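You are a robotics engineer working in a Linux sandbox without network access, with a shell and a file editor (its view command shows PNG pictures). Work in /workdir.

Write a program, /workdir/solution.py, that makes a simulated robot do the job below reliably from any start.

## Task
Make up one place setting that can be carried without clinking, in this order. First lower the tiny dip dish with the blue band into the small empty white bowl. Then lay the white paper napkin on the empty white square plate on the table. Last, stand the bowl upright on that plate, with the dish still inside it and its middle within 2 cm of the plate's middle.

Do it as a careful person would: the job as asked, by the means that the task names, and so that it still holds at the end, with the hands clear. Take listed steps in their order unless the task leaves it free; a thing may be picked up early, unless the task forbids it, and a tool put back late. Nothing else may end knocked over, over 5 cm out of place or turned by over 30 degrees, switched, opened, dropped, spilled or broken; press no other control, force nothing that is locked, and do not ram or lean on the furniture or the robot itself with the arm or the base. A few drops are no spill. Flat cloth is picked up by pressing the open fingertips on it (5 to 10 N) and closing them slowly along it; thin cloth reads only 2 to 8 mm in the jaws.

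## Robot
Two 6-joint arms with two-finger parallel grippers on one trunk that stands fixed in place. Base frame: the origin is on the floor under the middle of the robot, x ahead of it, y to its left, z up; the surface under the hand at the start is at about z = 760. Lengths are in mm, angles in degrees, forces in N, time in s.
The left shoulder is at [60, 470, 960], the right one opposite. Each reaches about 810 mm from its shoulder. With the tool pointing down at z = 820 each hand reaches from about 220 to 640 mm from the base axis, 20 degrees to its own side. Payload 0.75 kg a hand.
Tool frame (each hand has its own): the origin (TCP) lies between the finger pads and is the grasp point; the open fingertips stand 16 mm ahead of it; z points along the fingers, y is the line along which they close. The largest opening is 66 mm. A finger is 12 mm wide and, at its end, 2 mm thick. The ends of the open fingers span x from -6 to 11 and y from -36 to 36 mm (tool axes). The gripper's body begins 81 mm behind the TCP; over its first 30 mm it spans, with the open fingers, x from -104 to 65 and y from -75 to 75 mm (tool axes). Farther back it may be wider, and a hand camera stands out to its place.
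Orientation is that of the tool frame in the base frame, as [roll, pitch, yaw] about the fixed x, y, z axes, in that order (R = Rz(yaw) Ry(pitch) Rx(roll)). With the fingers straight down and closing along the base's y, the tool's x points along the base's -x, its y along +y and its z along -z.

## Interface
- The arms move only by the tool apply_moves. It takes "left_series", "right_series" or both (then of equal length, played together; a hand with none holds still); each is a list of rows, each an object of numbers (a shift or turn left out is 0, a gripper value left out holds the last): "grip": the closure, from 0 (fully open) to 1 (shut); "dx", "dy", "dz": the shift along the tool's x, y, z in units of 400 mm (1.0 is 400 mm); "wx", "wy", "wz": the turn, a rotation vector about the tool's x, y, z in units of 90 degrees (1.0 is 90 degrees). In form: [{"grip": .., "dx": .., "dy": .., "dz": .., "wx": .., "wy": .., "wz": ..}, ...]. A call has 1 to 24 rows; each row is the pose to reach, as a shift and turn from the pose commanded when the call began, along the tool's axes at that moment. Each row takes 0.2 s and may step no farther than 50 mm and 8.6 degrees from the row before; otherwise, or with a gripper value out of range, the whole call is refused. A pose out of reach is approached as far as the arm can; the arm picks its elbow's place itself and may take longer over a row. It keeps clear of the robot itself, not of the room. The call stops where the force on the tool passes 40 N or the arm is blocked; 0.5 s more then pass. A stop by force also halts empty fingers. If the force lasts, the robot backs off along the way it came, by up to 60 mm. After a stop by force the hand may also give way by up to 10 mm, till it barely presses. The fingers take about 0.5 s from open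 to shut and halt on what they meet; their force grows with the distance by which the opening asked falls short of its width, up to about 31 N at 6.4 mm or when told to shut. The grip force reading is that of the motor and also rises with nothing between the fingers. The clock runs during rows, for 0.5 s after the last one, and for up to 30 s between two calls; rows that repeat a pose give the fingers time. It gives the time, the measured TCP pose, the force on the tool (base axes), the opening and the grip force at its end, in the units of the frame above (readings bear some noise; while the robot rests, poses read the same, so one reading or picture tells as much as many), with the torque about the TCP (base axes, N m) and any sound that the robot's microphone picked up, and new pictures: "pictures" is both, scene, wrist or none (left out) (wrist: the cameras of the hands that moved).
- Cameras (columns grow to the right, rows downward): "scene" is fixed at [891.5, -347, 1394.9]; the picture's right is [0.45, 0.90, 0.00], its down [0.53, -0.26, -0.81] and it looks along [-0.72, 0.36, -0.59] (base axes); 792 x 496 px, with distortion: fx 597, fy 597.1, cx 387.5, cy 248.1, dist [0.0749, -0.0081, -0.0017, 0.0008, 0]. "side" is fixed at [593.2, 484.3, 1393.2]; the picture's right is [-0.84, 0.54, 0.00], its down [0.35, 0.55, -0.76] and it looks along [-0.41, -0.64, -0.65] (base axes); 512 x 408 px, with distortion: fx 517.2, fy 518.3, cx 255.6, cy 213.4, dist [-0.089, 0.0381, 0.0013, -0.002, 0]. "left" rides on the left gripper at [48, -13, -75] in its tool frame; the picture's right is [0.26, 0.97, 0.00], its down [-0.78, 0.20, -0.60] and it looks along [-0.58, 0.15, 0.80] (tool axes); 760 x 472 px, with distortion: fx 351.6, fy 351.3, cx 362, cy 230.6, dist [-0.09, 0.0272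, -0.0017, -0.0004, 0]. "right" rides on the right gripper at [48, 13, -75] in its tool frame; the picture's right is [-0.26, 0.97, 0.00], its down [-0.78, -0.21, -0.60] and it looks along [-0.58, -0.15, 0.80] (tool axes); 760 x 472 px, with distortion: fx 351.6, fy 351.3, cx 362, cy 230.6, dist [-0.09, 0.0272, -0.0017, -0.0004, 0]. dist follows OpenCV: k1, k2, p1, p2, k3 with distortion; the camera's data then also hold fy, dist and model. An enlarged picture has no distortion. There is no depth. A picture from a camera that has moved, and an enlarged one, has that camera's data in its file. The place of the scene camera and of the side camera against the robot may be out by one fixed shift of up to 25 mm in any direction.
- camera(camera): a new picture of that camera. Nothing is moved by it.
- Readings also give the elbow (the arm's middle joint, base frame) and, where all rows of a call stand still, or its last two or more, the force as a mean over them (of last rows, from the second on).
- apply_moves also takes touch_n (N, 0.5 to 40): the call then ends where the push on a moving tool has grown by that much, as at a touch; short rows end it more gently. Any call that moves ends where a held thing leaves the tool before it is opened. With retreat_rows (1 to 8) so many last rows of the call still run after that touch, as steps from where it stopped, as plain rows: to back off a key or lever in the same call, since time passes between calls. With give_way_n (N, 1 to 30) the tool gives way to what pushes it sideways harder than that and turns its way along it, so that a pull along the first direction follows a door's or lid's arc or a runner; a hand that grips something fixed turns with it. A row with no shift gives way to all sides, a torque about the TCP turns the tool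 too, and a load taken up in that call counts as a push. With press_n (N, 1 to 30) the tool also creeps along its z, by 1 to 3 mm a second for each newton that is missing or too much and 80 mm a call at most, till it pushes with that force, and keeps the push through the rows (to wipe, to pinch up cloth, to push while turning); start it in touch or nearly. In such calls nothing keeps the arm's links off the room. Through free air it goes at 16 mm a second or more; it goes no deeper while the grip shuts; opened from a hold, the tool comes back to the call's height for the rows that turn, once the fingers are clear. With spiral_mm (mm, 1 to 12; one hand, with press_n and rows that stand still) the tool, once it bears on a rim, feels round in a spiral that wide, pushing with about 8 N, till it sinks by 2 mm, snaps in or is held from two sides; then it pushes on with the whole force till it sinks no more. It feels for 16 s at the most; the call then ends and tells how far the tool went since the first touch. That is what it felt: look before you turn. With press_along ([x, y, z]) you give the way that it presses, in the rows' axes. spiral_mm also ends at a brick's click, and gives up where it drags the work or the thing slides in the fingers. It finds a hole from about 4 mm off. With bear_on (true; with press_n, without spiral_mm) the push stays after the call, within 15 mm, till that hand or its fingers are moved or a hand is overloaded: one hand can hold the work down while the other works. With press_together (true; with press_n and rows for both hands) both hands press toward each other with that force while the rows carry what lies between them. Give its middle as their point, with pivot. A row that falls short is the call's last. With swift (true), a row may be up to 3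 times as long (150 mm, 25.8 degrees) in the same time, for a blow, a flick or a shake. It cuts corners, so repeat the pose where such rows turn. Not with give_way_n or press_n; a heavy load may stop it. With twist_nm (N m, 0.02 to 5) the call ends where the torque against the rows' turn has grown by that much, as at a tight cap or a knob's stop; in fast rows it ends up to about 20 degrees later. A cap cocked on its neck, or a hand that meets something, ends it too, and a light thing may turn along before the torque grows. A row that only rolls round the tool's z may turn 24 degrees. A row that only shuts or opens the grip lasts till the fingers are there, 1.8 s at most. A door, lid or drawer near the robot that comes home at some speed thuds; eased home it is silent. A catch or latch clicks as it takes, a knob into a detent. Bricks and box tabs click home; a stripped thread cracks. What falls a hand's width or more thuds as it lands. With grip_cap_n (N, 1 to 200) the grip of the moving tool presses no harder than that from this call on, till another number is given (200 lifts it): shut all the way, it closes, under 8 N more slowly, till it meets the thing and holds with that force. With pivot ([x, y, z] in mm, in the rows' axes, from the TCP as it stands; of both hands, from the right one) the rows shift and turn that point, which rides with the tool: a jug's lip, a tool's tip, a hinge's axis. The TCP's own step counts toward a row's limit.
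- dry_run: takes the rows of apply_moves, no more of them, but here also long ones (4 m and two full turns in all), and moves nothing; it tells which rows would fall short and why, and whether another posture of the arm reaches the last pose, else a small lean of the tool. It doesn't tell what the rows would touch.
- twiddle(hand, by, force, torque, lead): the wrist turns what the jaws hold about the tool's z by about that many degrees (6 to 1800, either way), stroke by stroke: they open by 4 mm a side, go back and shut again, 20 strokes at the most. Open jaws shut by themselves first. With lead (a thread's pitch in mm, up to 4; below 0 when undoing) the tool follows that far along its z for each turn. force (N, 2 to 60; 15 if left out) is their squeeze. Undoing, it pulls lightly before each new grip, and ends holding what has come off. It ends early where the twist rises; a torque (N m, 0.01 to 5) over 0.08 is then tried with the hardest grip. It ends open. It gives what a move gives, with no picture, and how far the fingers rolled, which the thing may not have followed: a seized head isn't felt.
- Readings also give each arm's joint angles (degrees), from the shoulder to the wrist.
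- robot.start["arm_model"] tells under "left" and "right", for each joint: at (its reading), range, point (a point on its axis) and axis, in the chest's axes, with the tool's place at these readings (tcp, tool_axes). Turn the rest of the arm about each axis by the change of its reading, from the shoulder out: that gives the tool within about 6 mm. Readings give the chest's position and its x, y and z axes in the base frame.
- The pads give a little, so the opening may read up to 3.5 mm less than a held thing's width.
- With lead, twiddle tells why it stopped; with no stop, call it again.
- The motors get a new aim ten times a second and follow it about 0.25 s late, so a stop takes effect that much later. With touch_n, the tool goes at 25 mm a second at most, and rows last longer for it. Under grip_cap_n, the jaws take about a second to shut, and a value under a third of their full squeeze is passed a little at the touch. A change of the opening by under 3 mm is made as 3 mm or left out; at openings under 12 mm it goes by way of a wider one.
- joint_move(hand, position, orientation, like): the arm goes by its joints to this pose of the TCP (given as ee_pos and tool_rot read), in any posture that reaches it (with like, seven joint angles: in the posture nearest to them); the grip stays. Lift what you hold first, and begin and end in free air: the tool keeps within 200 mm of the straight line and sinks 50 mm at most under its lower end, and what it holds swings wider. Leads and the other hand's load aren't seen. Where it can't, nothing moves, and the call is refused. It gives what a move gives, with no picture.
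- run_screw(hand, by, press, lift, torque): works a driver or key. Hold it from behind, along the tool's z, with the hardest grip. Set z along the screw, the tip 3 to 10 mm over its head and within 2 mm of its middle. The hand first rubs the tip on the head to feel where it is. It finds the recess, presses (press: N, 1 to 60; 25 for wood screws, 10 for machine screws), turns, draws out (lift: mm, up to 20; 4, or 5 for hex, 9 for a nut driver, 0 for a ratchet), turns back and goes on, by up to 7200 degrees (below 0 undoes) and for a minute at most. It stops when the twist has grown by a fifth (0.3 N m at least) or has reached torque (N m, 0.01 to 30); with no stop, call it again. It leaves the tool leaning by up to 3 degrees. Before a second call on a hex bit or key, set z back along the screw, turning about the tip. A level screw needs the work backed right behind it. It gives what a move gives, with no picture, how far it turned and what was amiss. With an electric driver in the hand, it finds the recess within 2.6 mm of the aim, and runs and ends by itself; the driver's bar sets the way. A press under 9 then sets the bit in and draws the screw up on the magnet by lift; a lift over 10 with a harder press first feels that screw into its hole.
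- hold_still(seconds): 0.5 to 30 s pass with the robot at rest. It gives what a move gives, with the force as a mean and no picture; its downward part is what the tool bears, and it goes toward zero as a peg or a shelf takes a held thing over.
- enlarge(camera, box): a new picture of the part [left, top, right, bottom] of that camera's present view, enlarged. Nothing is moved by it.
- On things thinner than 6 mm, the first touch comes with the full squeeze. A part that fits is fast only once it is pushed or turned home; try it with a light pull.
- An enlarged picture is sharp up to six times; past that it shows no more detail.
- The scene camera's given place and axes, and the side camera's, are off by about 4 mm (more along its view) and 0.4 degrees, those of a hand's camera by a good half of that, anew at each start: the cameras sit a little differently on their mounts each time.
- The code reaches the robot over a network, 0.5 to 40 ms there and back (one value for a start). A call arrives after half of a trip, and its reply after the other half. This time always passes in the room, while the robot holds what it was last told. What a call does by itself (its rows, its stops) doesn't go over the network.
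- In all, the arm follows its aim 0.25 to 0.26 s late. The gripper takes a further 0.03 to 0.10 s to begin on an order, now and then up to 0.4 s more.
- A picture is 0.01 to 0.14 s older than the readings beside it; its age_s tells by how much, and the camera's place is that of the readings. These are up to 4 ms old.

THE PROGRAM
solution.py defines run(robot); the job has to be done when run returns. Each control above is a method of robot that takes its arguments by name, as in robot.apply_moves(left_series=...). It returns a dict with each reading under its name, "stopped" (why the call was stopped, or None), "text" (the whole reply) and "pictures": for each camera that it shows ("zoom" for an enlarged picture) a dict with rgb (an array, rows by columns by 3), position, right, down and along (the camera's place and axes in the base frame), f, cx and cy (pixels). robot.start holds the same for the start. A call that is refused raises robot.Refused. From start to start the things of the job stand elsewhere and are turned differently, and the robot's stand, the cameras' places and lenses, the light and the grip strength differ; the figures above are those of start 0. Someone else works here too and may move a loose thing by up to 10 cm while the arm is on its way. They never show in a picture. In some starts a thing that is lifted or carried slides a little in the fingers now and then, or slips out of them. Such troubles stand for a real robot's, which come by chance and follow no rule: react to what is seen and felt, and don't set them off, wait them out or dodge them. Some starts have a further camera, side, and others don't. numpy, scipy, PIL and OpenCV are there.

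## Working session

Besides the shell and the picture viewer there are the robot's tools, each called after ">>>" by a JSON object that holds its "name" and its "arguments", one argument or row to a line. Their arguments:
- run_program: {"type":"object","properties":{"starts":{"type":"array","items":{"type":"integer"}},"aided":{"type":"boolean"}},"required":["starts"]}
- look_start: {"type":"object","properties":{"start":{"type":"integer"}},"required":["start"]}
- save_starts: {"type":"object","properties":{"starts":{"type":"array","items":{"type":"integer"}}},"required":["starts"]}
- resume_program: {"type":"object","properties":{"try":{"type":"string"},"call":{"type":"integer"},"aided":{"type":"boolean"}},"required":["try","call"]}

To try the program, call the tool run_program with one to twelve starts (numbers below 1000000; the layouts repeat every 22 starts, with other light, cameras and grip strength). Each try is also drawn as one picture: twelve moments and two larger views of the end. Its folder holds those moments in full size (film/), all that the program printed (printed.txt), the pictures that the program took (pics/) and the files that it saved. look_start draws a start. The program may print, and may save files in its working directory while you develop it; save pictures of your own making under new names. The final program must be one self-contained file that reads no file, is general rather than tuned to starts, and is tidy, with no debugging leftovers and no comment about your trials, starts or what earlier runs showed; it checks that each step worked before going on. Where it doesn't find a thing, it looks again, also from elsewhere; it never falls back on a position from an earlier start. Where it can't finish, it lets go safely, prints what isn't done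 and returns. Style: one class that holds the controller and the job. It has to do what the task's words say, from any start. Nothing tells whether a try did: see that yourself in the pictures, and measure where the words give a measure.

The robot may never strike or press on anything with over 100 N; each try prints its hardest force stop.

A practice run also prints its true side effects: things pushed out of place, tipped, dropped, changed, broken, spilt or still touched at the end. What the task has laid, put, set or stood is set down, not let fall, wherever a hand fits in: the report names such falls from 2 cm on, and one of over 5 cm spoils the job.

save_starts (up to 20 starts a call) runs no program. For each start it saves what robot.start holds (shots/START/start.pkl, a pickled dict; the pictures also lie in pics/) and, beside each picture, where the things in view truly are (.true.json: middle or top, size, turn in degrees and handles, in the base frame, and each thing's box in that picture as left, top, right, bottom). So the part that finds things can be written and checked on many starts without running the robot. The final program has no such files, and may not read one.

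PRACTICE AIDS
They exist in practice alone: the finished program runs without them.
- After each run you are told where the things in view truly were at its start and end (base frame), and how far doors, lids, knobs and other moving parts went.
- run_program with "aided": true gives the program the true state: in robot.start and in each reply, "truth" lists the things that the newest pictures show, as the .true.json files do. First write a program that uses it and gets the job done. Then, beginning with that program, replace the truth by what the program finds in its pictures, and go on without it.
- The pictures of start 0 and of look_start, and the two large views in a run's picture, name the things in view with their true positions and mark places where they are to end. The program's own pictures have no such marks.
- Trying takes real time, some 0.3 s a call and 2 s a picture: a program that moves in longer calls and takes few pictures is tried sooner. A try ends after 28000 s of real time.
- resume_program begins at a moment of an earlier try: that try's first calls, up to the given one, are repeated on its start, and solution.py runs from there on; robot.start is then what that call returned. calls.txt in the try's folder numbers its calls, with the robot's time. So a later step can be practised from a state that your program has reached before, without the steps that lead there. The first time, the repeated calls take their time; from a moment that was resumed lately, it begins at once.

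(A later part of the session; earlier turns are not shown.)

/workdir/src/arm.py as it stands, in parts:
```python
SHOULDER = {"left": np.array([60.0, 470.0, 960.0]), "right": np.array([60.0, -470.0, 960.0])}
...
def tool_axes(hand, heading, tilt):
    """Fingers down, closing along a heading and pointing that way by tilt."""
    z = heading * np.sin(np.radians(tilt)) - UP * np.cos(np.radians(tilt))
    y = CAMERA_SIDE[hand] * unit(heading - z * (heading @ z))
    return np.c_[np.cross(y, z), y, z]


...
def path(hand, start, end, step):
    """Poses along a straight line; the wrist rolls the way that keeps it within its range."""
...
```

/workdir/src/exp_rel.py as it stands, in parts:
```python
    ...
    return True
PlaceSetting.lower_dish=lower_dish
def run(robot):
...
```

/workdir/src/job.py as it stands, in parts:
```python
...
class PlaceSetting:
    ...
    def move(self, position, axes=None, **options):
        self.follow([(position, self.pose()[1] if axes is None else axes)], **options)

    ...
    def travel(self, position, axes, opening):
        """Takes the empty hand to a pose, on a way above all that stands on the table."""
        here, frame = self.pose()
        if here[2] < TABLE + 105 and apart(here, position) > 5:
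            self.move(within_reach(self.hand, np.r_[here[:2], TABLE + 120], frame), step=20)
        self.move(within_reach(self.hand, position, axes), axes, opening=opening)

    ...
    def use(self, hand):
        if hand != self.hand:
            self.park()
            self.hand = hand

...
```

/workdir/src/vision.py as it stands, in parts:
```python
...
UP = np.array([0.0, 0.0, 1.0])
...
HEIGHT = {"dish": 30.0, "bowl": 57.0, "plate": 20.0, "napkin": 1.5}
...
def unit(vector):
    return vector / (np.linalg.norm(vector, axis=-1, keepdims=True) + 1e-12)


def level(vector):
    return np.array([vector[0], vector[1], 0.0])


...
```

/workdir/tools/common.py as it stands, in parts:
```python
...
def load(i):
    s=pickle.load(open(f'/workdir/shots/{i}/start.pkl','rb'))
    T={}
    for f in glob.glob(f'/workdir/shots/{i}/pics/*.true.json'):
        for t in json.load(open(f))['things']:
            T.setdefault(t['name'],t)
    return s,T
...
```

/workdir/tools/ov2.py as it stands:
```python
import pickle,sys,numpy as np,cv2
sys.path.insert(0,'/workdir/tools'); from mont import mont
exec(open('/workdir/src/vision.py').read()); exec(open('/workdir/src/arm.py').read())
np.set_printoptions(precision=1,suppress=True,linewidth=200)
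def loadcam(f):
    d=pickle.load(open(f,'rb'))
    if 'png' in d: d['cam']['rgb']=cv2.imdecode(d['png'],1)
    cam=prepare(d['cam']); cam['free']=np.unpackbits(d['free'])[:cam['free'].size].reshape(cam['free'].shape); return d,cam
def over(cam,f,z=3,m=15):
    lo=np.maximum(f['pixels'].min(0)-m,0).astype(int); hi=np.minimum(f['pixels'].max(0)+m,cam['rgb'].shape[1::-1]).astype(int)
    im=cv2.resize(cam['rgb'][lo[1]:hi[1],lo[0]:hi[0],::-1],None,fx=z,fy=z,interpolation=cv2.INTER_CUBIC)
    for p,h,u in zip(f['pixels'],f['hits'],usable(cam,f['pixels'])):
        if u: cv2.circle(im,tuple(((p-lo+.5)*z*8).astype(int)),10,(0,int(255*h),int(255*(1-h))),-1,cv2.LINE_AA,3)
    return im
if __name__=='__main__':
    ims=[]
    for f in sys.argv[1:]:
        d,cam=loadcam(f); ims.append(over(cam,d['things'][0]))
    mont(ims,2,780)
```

```bash
cd /workdir && for d in 8 11 4; do echo == $d; tools/lg runs/018_start$d/log.txt | grep -v -e scene_ -e side_ -e '{' -e '_bowl b' | sed 's/ b0.00//; s/ v[01]\.[0-9]*//; s/T:dish/T/' | tr '\n' '|' | sed 's/| rim_in_fingers/ rif/g; s/| held/ held/g' | tr '|' '\n' | cut -c1-150; done
```

```text
== 8
[0 t0] right survey 
 08_l_dish b0.89 s0.89 [530.4 20.2 792.8] lean 0.7 T [531 22 775] tilt 0
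[12 t17] left take dish
 09_l_dish b0.04 s0.21 [425.4 -22.6 783.6] lean 1.3 T [506 -33 775] tilt 0
!!!! SETBACK the dish is gone from under the fingers ()
[14 t19] left recover 
 13_l_dish b0.92 s0.92 [493.4 -60.4 795.8] lean 0.3 T [494 -60 775] tilt 0
 14_l_dish b0.91 s0.91 [492.6 -62.4 794. ] lean 1.0 T [494 -60 775] tilt 0
[25 t29] left take dish
 15_l_dish b0.94 s0.94 [491.8 -62.2 792.5] lean 0.4 T [494 -60 775] tilt 0
 16_l_dish s0.87 [491.6 -62. 791.7] lean 0.2 T [494 -60 775] tilt 0 rif [0.4 15.2] w 24.1
 17_l_dish s0.94 [493.6 -66. 815.9] lean 1.1 T [495 -64 801] tilt 0 rif [0.3 2.9] w 2.5
!!!! SETBACK the dish hangs by too little of its rim ()
[33 t38] left recover 
[33 t38] left set_aside 
 touch_down 0.8441253686409027 w 2.5
[36 t44] left release 
 21_l_dish b0.86 s0.86 [501.2 28.8 792. ] lean 0.5 T [502 30 775] tilt 0
[47 t55] left take dish
 22_l_dish b0.94 s0.94 [500.3 28.1 792.9] lean 0.2 T [502 30 775] tilt 0
 23_l_dish s0.93 [500.7 28.1 792.4] lean 0.1 T [502 30 775] tilt 0 rif [6.8 6.8] w 23.5
 24_l_dish b0.92 s0.92 [500.1 27.8 792.8] lean 0.1 T [502 30 775] tilt 0
 25_l_dish s0.93 [500.6 28. 792.6] lean 0.2 T [502 30 775] tilt 0 rif [6.4 7.7] w 23.6
 26_l_dish b0.93 s0.93 [500.4 28.3 792.7] lean 0.1 T [502 30 775] tilt 0
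 27_l_dish s0.91 [500.5 28.2 792.4] lean 0.1 T [502 30 775] tilt 0 rif [3.9 8.5] w 23.8
 28_l_dish s0.94 [505.7 28.6 821.6] lean 1.6 T [505 32 807] tilt 2 rif [0.3 11.6] w 3.3 held [0.7 40.5 13.9] [2.4 24.1 -97. ] gf 32.1
[70 t78] left lower_dish 
 31_l_dish s0.92 [384.5 75.9 865.8] lean 11.4 T [383 79 847] tilt 12 rif [1.6 15.7] w 2.8 held [-0.3 38.5 10.8] [-0.1 26.8 -96.3] gf 32.8
 33_l_dish s0.91 [387.9 69.2 825.8] lean 8.8 T [386 73 809] tilt 10 rif [0.8 13.3] w 2.8 held [0.1 39.5 12.8] [0.3 25.7 -96.6] gf 32.3
[75 t86] left release 
== 11
[0 t0] right survey 
 08_r_dish b0.93 s0.93 [619.4 -111. 793.2] lean 1.7 T [613 -107 775] tilt 0
[12 t18] right take dish
 09_r_dish b0.90 s0.90 [617.2 -109.3 792.6] lean 0.8 T [613 -107 775] tilt 0
 10_r_dish s0.86 [615.9 -108.5 792. ] lean 0.1 T [613 -107 775] tilt 0 rif [2.8 12.1] w 23.8
 11_r_dish s0.91 [620.7 -108.3 825.9] lean 1.8 T [619 -105 806] tilt 1 rif [0.2 14.2] w 3.2 held [2.6 -40.3 12.1] [2. -26.3 -96.5] gf 27.3
[22 t29] right lower_dish 
 STOP 23 stopped in row 6 (right hand): the held thing left the tool
!!!! SETBACK stopped in row 6 (right hand): the held thing left the tool
[23 t32] right recover 
 16_r_dish b0.96 s0.96 [562.4 -99.3 792.5] lean 1.3 T [557 -95 775] tilt 0
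 17_r_dish b0.95 s0.95 [564.8 -98.3 790.9] lean 0.7 T [557 -95 775] tilt 0
[34 t41] right take dish
 18_r_dish b0.92 s0.92 [561.7 -96.9 792. ] lean 1.1 T [557 -95 775] tilt 0
 19_r_dish s0.88 [560.8 -96. 792. ] lean 0.1 T [557 -95 775] tilt 0 rif [0.3 15.5] w 24.4
 20_r_dish s0.92 [563. -92.9 824.5] lean 1.4 T [558 -92 809] tilt 1 rif [2.3 11.6] w 2.2 held [-1.1 -42.6 14.3] [1.1 -25.3 -96.7] gf 27.1
[44 t51] right lower_dish 
 22_r_dish s0.95 [456.6 -43.9 826.1] lean 5.3 T [453 -43 809] tilt 5 rif [1. 13.] w 2.2 held [-1.3 -41.2 13. ] [0.7 -25.6 -96.7] gf 27.0
 25_r_dish s0.93 [345.8 5.9 860.8] lean 12.4 T [344 9 838] tilt 9 rif [1.5 15.7] w 2.0 held [-0.7 -38.3 12. ] [-2.7 -29.5 -95.5] gf 27.2
 27_r_dish s0.97 [345.6 11.4 815.8] lean 8.5 T [342 11 798] tilt 7 rif [1.3 8.8] w 2.0 held [-1.3 -41.5 17.5] [-0.5 -26.2 -96.5] gf 27.2
[54 t63] right release 
== 4
[0 t0] right survey 
 08_r_dish b0.83 s0.83 [648.3 -335.5 792.3] lean 1.8 T [644 -332 775] tilt 0
[12 t17] right take dish
 09_r_dish b0.87 s0.87 [645.2 -334.8 791.2] lean 0.7 T [644 -332 775] tilt 0
 10_r_dish s0.88 [645.7 -334.1 792.3] lean 0.2 T [644 -332 775] tilt 0 rif [3. 12.4] w 24.2
 11_r_dish s0.90 [648. -334.5 822.3] lean 1.2 T [645 -332 806] tilt 2 rif [0.4 11.1] w 1.9 held [2.4 -40.7 14.3] [1. -24.2 -97. ] gf 26.9
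[21 t26] right lower_dish 
 13_r_dish s0.81 [375.6 -257.6 820.2] lean 7.5 T [374 -257 800] tilt 7 rif [1.6 10. ] w 1.9 held [2.4 -38.3 17.3] [0.9 -28.4 -95.9] gf 27.2
 15_r_dish s0.92 [261.9 -220.9 859.6] lean 9.0 T [258 -222 842] tilt 9 rif [0.7 7.7] w 1.9 held [2.5 -39.3 19. ] [0.7 -27.2 -96.2] gf 27.0
 17_r_dish s0.94 [259.3 -218.3 822.7] lean 9.1 T [255 -221 806] tilt 10 rif [0.1 5.6] w 1.9 held [2.5 -40.1 20.8] [0.7 -26.3 -96.5] gf 26.8
[29 t38] right release 
```

```bash
cd /workdir && sed -i 's/^PlaceSetting.lower_dish=lower_dish/Dev.lower_dish=lower_dish/' src/exp_rel.py && cat >> src/exp_rel.py <<'E'
    s.use('left'); s.travel(np.array([250,330,1150.]),tool_axes('left',np.array([0,-1.,0]),0),66); s.move(np.array([250,330,1200.]),tool_axes('left',np.array([1.,0,0]),75))
E
(cat src/vision.py src/arm.py src/job.py src/dev.py src/exp_rel.py; echo "ORDER='ABCD'") > solution.py
```

```text
(no output)
```

>>> {"name": "run_program", "arguments": {
  "starts": [3,9,14,20,2,10],
  "aided": true
}}

```text
start 3: the program ran to its end; ended at 54 s after 36 calls; force stops 0; side effects: none; picture: runs/019_start3/film.png
truly, at the start (base frame, mm): dip dish middle [558.0, -11.0, 775.0], turned -145.0 degrees; small bowl middle [281.0, 63.0, 788.0], turned 122.0 degrees; paper napkin middle [390.0, -340.0, 761.0], its own corners [[329.0, -305.0, 760.0], [349.0, -397.0, 760.0], [445.0, -379.0, 760.0], [427.0, -286.0, 761.0]], 100% lying open; plate at the table edge middle [358.0, -142.0, 770.0], turned -89.0 degrees; wrapper roller handle middle [258.0, 270.0, 817.0], turned to -0.0 degrees (shut 0.0, open 30.0); dough disc middle [412.0, 328.0, 765.0]; wrapper roller middle [241.0, 394.0, 780.0], turned to 0.0 degrees (shut 0.0, open 360.0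); dough disc middle [347.0, 405.0, 765.0]
truly, at the end (base frame, mm): dip dish middle [283.0, 72.0, 788.0], turned -127.0 degrees; small bowl middle [284.0, 73.0, 788.0], turned 119.0 degrees; paper napkin middle [390.0, -340.0, 761.0], its own corners [[329.0, -305.0, 760.0], [349.0, -397.0, 760.0], [445.0, -379.0, 760.0], [427.0, -286.0, 761.0]], 100% lying open; plate at the table edge middle [358.0, -142.0, 770.0], turned -89.0 degrees; chopsticks middle [460.0, -660.0, 764.0], turned -2.0 degrees; teaspoon middle [500.0, -580.0, 767.0], turned -10.0 degrees; wrapper roller handle middle [258.0, 270.0, 817.0], turned to -0.0 degrees (shut 0.0, open 30.0); wrapper roller middle [241.0, 394.0, 780.0], turned to 0.0 degrees (shut 0.0, open 360.0)
truly, parts that move: wrapper roller handle turns from 0 (shut) to 30 (open) degrees: -0 at the start, -0 to -0 on the way, -0 at the end; wrapper roller turns from 0 (shut) to 360 (open) degrees: 0 at the start, 0 to 0 on the way, 0 at the end; wrapper roller swivel turns from 0 (shut) to 360 (open) degrees: 0 at the start, 0 to 0 on the way, 0 at the end

start 9: the program ran to its end; ended at 56 s after 40 calls; force stops 0; side effects: none; picture: runs/019_start9/film.png
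truly, at the start (base frame, mm): dip dish middle [555.0, -80.0, 775.0], turned -135.0 degrees; small bowl middle [377.0, 71.0, 788.0], turned 7.0 degrees; paper napkin middle [440.0, -340.0, 761.0], its own corners [[379.0, -305.0, 760.0], [399.0, -397.0, 760.0], [495.0, -379.0, 760.0], [477.0, -286.0, 761.0]], 100% lying open; plate at the table edge middle [357.0, -158.0, 770.0], turned -160.0 degrees; wrapper roller handle middle [309.0, 270.0, 817.0], turned to -0.0 degrees (shut 0.0, open 30.0); teaspoon middle [550.0, -580.0, 767.0], turned -10.0 degrees; dumpling middle [755.0, -334.0, 774.0]; dough disc middle [462.0, 328.0, 765.0]; wrapper roller middle [291.0, 394.0, 780.0], turned to 0.0 degrees (shut 0.0, open 360.0)
truly, at the end (base frame, mm): dip dish middle [377.0, 73.0, 788.0], turned -112.0 degrees; small bowl middle [377.0, 77.0, 788.0], turned 14.0 degrees; paper napkin middle [440.0, -340.0, 761.0], its own corners [[379.0, -305.0, 760.0], [399.0, -397.0, 760.0], [495.0, -379.0, 760.0], [477.0, -286.0, 761.0]], 100% lying open; plate at the table edge middle [357.0, -158.0, 770.0], turned -160.0 degrees; chopsticks middle [510.0, -660.0, 764.0], turned -2.0 degrees; wrapper roller handle middle [309.0, 270.0, 817.0], turned to -0.0 degrees (shut 0.0, open 30.0); teaspoon middle [550.0, -580.0, 767.0], turned -10.0 degrees; wrapper roller middle [291.0, 394.0, 780.0], turned to 0.0 degrees (shut 0.0, open 360.0)
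truly, parts that move: wrapper roller handle turns from 0 (shut) to 30 (open) degrees: -0 at the start, -0 to -0 on the way, -0 at the end; wrapper roller turns from 0 (shut) to 360 (open) degrees: 0 at the start, 0 to 0 on the way, 0 at the end; wrapper roller swivel turns from 0 (shut) to 360 (open) degrees: 0 at the start, 0 to 0 on the way, 0 at the end

start 14: the program ran to its end; ended at 53 s after 36 calls; force stops 0; side effects: none; picture: runs/019_start14/film.png
truly, at the start (base frame, mm): dip dish middle [661.0, -161.0, 775.0], turned -14.0 degrees; small bowl middle [406.0, 1.0, 788.0], turned -83.0 degrees; paper napkin middle [390.0, -440.0, 761.0], its own corners [[329.0, -405.0, 760.0], [349.0, -497.0, 760.0], [445.0, -479.0, 760.0], [427.0, -386.0, 761.0]], 100% lying open; plate at the table edge middle [415.0, -214.0, 770.0], turned -178.0 degrees; wrapper roller handle middle [259.0, 170.0, 817.0], turned to -0.0 degrees (shut 0.0, open 30.0); dough disc middle [412.0, 228.0, 765.0]; wrapper roller middle [241.0, 294.0, 780.0], turned to 0.0 degrees (shut 0.0, open 360.0); dough disc middle [347.0, 305.0, 765.0]; dumpling middle [705.0, -434.0, 774.0]; flour bowl middle [727.0, 33.0, 790.0], turned -90.0 degrees; dumpling middle [714.0, -507.0, 773.0]; dumpling middle [743.0, -428.0, 773.0]; teaspoon middle [500.0, -680.0, 767.0], turned -10.0 degrees
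truly, at the end (base frame, mm): dip dish middle [406.0, 1.0, 789.0], turned 6.0 degrees; small bowl middle [408.0, 5.0, 788.0], turned -83.0 degrees; paper napkin middle [390.0, -440.0, 761.0], its own corners [[329.0, -405.0, 760.0], [349.0, -497.0, 760.0], [445.0, -479.0, 760.0], [427.0, -386.0, 761.0]], 100% lying open; plate at the table edge middle [415.0, -214.0, 770.0], turned -178.0 degrees; wrapper roller handle middle [259.0, 170.0, 817.0], turned to -0.0 degrees (shut 0.0, open 30.0); wrapper roller middle [241.0, 294.0, 780.0], turned to 0.0 degrees (shut 0.0, open 360.0); teaspoon middle [500.0, -680.0, 767.0], turned -10.0 degrees; chopsticks middle [460.0, -760.0, 764.0], turned -2.0 degrees; wrapper roller swivel middle [226.0, 429.0, 781.0], turned to 0.0 degrees (shut 0.0, open 360.0); dough disc middle [347.0, 305.0, 765.0]
truly, parts that move: wrapper roller handle turns from 0 (shut) to 30 (open) degrees: -0 at the start, -0 to -0 on the way, -0 at the end; wrapper roller turns from 0 (shut) to 360 (open) degrees: 0 at the start, 0 to 0 on the way, 0 at the end; wrapper roller swivel turns from 0 (shut) to 360 (open) degrees: 0 at the start, 0 to 0 on the way, 0 at the end

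start 20: the program ran to its end; ended at 53 s after 36 calls; force stops 0; side effects: none; picture: runs/019_start20/film.png
truly, at the start (base frame, mm): dip dish middle [588.0, -32.0, 775.0], turned 104.0 degrees; small bowl middle [354.0, 78.0, 788.0], turned 31.0 degrees; paper napkin middle [390.0, -340.0, 761.0], its own corners [[329.0, -305.0, 760.0], [349.0, -397.0, 760.0], [445.0, -379.0, 760.0], [427.0, -286.0, 761.0]], 100% lying open; plate at the table edge middle [324.0, -152.0, 770.0], turned 166.0 degrees; wrapper roller handle middle [259.0, 270.0, 817.0], turned to -0.0 degrees (shut 0.0, open 30.0); dough disc middle [412.0, 328.0, 765.0]; wrapper roller middle [241.0, 394.0, 780.0], turned to 0.0 degrees (shut 0.0, open 360.0); dough disc middle [347.0, 405.0, 765.0]
truly, at the end (base frame, mm): dip dish middle [356.0, 82.0, 787.0], turned 129.0 degrees; small bowl middle [356.0, 81.0, 788.0], turned 25.0 degrees; paper napkin middle [390.0, -340.0, 761.0], its own corners [[329.0, -305.0, 760.0], [349.0, -397.0, 760.0], [445.0, -379.0, 760.0], [427.0, -286.0, 761.0]], 100% lying open; plate at the table edge middle [324.0, -152.0, 770.0], turned 166.0 degrees; chopsticks middle [460.0, -660.0, 764.0], turned -2.0 degrees; teaspoon middle [500.0, -580.0, 767.0], turned -10.0 degrees; wrapper roller handle middle [259.0, 270.0, 817.0], turned to -0.0 degrees (shut 0.0, open 30.0); wrapper roller middle [241.0, 394.0, 780.0], turned to 0.0 degrees (shut 0.0, open 360.0); dough disc middle [347.0, 405.0, 765.0]
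truly, parts that move: wrapper roller handle turns from 0 (shut) to 30 (open) degrees: -0 at the start, -0 to -0 on the way, -0 at the end; wrapper roller turns from 0 (shut) to 360 (open) degrees: 0 at the start, 0 to 0 on the way, 0 at the end; wrapper roller swivel turns from 0 (shut) to 360 (open) degrees: 0 at the start, 0 to 0 on the way, 0 at the end

start 2: the program ran to its end; ended at 46 s after 35 calls; force stops 0; side effects: none; picture: runs/019_start2/film.png
truly, at the start (base frame, mm): dip dish middle [556.0, 144.0, 775.0], turned -7.0 degrees; small bowl middle [355.0, 161.0, 788.0], turned 150.0 degrees; paper napkin middle [440.0, -240.0, 761.0], its own corners [[379.0, -205.0, 760.0], [399.0, -297.0, 760.0], [495.0, -279.0, 760.0], [477.0, -186.0, 761.0]], 100% lying open; plate at the table edge middle [398.0, -68.0, 770.0], turned -171.0 degrees; wrapper roller handle middle [308.0, 370.0, 817.0], turned to -0.0 degrees (shut 0.0, open 30.0); dough disc middle [462.0, 428.0, 765.0]; wrapper roller middle [291.0, 494.0, 780.0], turned to 0.0 degrees (shut 0.0, open 360.0); dough disc middle [397.0, 505.0, 765.0]
truly, at the end (base frame, mm): dip dish middle [351.0, 162.0, 787.0], turned -10.0 degrees; small bowl middle [352.0, 160.0, 788.0], turned 145.0 degrees; paper napkin middle [440.0, -240.0, 761.0], its own corners [[379.0, -205.0, 760.0], [399.0, -297.0, 760.0], [495.0, -279.0, 760.0], [477.0, -186.0, 761.0]], 100% lying open; plate at the table edge middle [398.0, -68.0, 770.0], turned -171.0 degrees; chopsticks middle [510.0, -560.0, 764.0], turned -2.0 degrees; wrapper roller handle middle [308.0, 370.0, 817.0], turned to -0.0 degrees (shut 0.0, open 30.0); teaspoon middle [550.0, -480.0, 767.0], turned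 -10.0 degrees; wrapper roller middle [291.0, 494.0, 780.0], turned to 0.0 degrees (shut 0.0, open 360.0)
truly, parts that move: wrapper roller handle turns from 0 (shut) to 30 (open) degrees: -0 at the start, -0 to -0 on the way, -0 at the end; wrapper roller turns from 0 (shut) to 360 (open) degrees: 0 at the start, 0 to 0 on the way, 0 at the end; wrapper roller swivel turns from 0 (shut) to 360 (open) degrees: 0 at the start, 0 to 0 on the way, 0 at the end

start 10: the program ran to its end; ended at 69 s after 55 calls; force stops 0; side effects: none; picture: runs/019_start10/film.png
truly, at the start (base frame, mm): dip dish middle [563.0, 117.0, 775.0], turned -162.0 degrees; small bowl middle [311.0, 124.0, 788.0], turned 140.0 degrees; paper napkin middle [440.0, -290.0, 761.0], its own corners [[379.0, -255.0, 760.0], [399.0, -347.0, 760.0], [495.0, -329.0, 760.0], [477.0, -236.0, 761.0]], 100% lying open; plate at the table edge middle [378.0, -87.0, 770.0], turned 2.0 degrees; wrapper roller handle middle [308.0, 320.0, 817.0], turned to -0.0 degrees (shut 0.0, open 30.0); dough disc middle [462.0, 378.0, 765.0]; wrapper roller middle [291.0, 444.0, 780.0], turned to 0.0 degrees (shut 0.0, open 360.0); dough disc middle [397.0, 455.0, 765.0]
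truly, at the end (base frame, mm): dip dish middle [308.0, 126.0, 786.0], turned 165.0 degrees; small bowl middle [308.0, 126.0, 788.0], turned 139.0 degrees; paper napkin middle [440.0, -290.0, 761.0], its own corners [[379.0, -255.0, 760.0], [399.0, -347.0, 760.0], [495.0, -329.0, 760.0], [477.0, -236.0, 761.0]], 100% lying open; plate at the table edge middle [378.0, -87.0, 770.0], turned 2.0 degrees; chopsticks middle [510.0, -610.0, 764.0], turned -2.0 degrees; wrapper roller handle middle [308.0, 320.0, 817.0], turned to -0.0 degrees (shut 0.0, open 30.0); teaspoon middle [550.0, -530.0, 767.0], turned -10.0 degrees; wrapper roller middle [291.0, 444.0, 780.0], turned to 0.0 degrees (shut 0.0, open 360.0)
truly, parts that move: wrapper roller handle turns from 0 (shut) to 30 (open) degrees: -0 at the start, -0 to -0 on the way, -0 at the end; wrapper roller turns from 0 (shut) to 360 (open) degrees: 0 at the start, 0 to 0 on the way, 0 at the end; wrapper roller swivel turns from 0 (shut) to 360 (open) degrees: 0 at the start, 0 to 0 on the way, 0 at the end
```

```bash
cd /workdir && for d in runs/019_*; do echo $d; grep -h -e '##' -e SETBACK -e SOUND $d/log.txt | cut -c1-130; done
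```

```text
runs/019_start10
!!!! SETBACK stopped in row 6 (left hand): the held thing left the tool; the commanded pose is now the measured one ()
## D above far -1 side -0 z 28 tilt 2 bowl [311.0, 124.0, 788.0] 0
## D down  far 1 side -1 z 13 tilt 2 bowl [310.0, 125.0, 789.0] 2
## D open  far 1 side 0 z 2 tilt 2 bowl [309.0, 125.0, 790.0] 4
## D out   far 0 side 0 z -2 tilt 0 bowl [308.0, 126.0, 788.0] 0
runs/019_start14
## C above far 4 side -1 z 19 tilt 1 bowl [406.0, 1.0, 788.0] 0
## C down  far 3 side -0 z 12 tilt 3 bowl [410.0, 8.0, 789.0] 1
## C open  far 2 side 0 z 11 tilt 12 bowl [410.0, 8.0, 792.0] 8
## C out   far -4 side -1 z 1 tilt 18 bowl [408.0, 5.0, 788.0] 0
runs/019_start2
## D above far 6 side 3 z 26 tilt 3 bowl [355.0, 161.0, 788.0] 0
## D down  far 4 side -2 z 13 tilt 3 bowl [355.0, 161.0, 789.0] 1
## D open  far 1 side 0 z 7 tilt 2 bowl [354.0, 160.0, 790.0] 4
## D out   far -2 side 1 z -1 tilt 4 bowl [352.0, 160.0, 788.0] 0
runs/019_start20
## C above far 4 side 2 z 15 tilt 0 bowl [354.0, 79.0, 788.0] 0
## C down  far 3 side -1 z 8 tilt 1 bowl [356.0, 84.0, 788.0] 0
## C open  far 1 side -0 z 3 tilt 2 bowl [356.0, 83.0, 789.0] 1
## C out   far 1 side 0 z -1 tilt 1 bowl [356.0, 81.0, 788.0] 0
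runs/019_start3
## B above far 1 side 1 z 8 tilt 13 bowl [281.0, 65.0, 788.0] 0
## B down  far -1 side 2 z 1 tilt 6 bowl [285.0, 78.0, 791.0] 7
## B open  far -1 side 1 z 0 tilt 8 bowl [284.0, 76.0, 793.0] 11
## B out   far -1 side 1 z 0 tilt 4 bowl [284.0, 73.0, 788.0] 0
runs/019_start9
## B above far 3 side 2 z 13 tilt 4 bowl [377.0, 72.0, 788.0] 0
## B down  far 2 side 0 z 8 tilt 3 bowl [379.0, 76.0, 788.0] 0
## B open  far 1 side -0 z 4 tilt 6 bowl [378.0, 77.0, 789.0] 2
## B out   far -3 side -2 z 0 tilt 11 bowl [377.0, 77.0, 788.0] 0
```

```bash
cd /workdir && cat > tools/t_rel.py <<'E'
import sys,glob; sys.path.insert(0,'/workdir/tools')
from ov2 import *
for r in sorted(sum([glob.glob(a) for a in sys.argv[1:]],[])):
    fs=sorted(glob.glob(r+'/[0-9]*_[lr]_*.pkl'),key=lambda f:int(f.split('/')[-1].split('_')[0])); out=''
    for f in fs:
        d=pickle.load(open(f,'rb')); t=d['things'][0]
        if t['kind']=='napkin' or t['kind']=='plate' or t['score']<.3: continue
        T=d['truth'][{'dish':'dip dish','bowl':'small bowl'}[t['kind']]]; c=np.array(T['centre'])+t['axes'][:,2]*HEIGHT[t['kind']]/2
        h=unit(level(c-SHOULDER[d['hand']])); e=t['middle']-c
        out+=' %s%s(%.0f,%.0f,%.0f)'%(t['kind'][0],'H' if d['opening']<6 else '',e@h,e@np.cross(UP,h),e[2])
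    print(r[5:],d['hand'][0],out)
E
python3 tools/t_rel.py 'runs/019_*' 'runs/018_start[349]' runs/018_start14 runs/018_start20
```

```text
018_start14 r  b(1,1,3) d(2,-6,7) d(-0,-7,6) d(-1,-6,5) dH(0,-6,4) dH(-3,-5,7) dH(-4,-3,6) bH(-2,-3,4) dH(-1,-4,4) bH(-1,-4,3)
018_start20 r  b(0,-6,-7) d(3,-1,-3) d(1,2,-3) d(1,2,-2) dH(3,2,-3) dH(1,-2,-0) dH(2,-4,-1) bH(-0,-1,-7) dH(1,-3,-2) bH(0,-4,-2)
018_start3 r  b(-4,-11,-14) d(4,-12,-5) d(3,-8,-5) d(3,-8,-5) d(3,-8,-5) d(0,-10,-6) d(-6,-13,-1) b(1,-12,-9) dH(-5,-13,-2) bH(-2,-12,-6)
018_start4 r  b(5,-3,0) d(4,-4,2) d(0,-3,1) d(1,-2,2) dH(2,-3,1) dH(-1,-1,5) dH(1,-2,3) bH(1,-2,1) dH(2,-2,2) bH(1,-2,1)
018_start9 r  b(5,-1,3) d(3,-9,5) d(-0,-7,4) d(-0,-8,4) dH(-0,-8,4) dH(-3,-5,6) dH(-2,-5,5) bH(-1,-4,-1) dH(-1,-5,6) bH(-1,-5,3)
019_start10 l  b(-2,3,2) d(-1,3,2) d(-4,6,1) d(-2,6,3) dH(-2,5,3) b(-4,4,-0) d(-0,7,2) d(-3,8,1) d(-2,7,2) dH(-3,6,2) dH(0,6,-1) bH(-5,5,2) dH(2,6,-2) bH(-3,6,2)
019_start14 r  b(1,0,3) d(2,-5,7) d(-0,-7,6) d(-0,-6,5) dH(1,-5,4) dH(-2,-5,4) bH(-2,-6,1) dH(-4,-6,6) bH(-1,-5,1)
019_start2 l  b(2,1,1) d(2,-1,2) d(0,-2,1) d(1,-2,1) dH(2,-2,0) dH(0,-2,3) bH(-0,-2,2) dH(1,-3,2) bH(1,-3,2)
019_start20 r  b(1,-6,-8) d(3,-1,-4) d(1,3,-4) d(2,2,-2) dH(3,1,-3) dH(-1,-2,-0) bH(-1,0,-6) dH(-1,-1,-1) bH(0,0,-4)
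019_start3 r  b(-7,-12,-12) d(4,-11,-5) d(3,-8,-5) d(3,-8,-5) dH(3,-8,-5) dH(-2,-13,-5) bH(-3,-10,-5) dH(-8,-17,10) bH(-4,-12,-4)
019_start9 r  b(5,-2,3) d(2,-10,6) d(26,5,5) d(-1,-7,6) d(-0,-8,6) d(0,-9,5) dH(-1,-8,5) dH(-2,-5,6) bH(-1,-3,-1) dH(-2,-6,6) bH(-0,-6,3)
```

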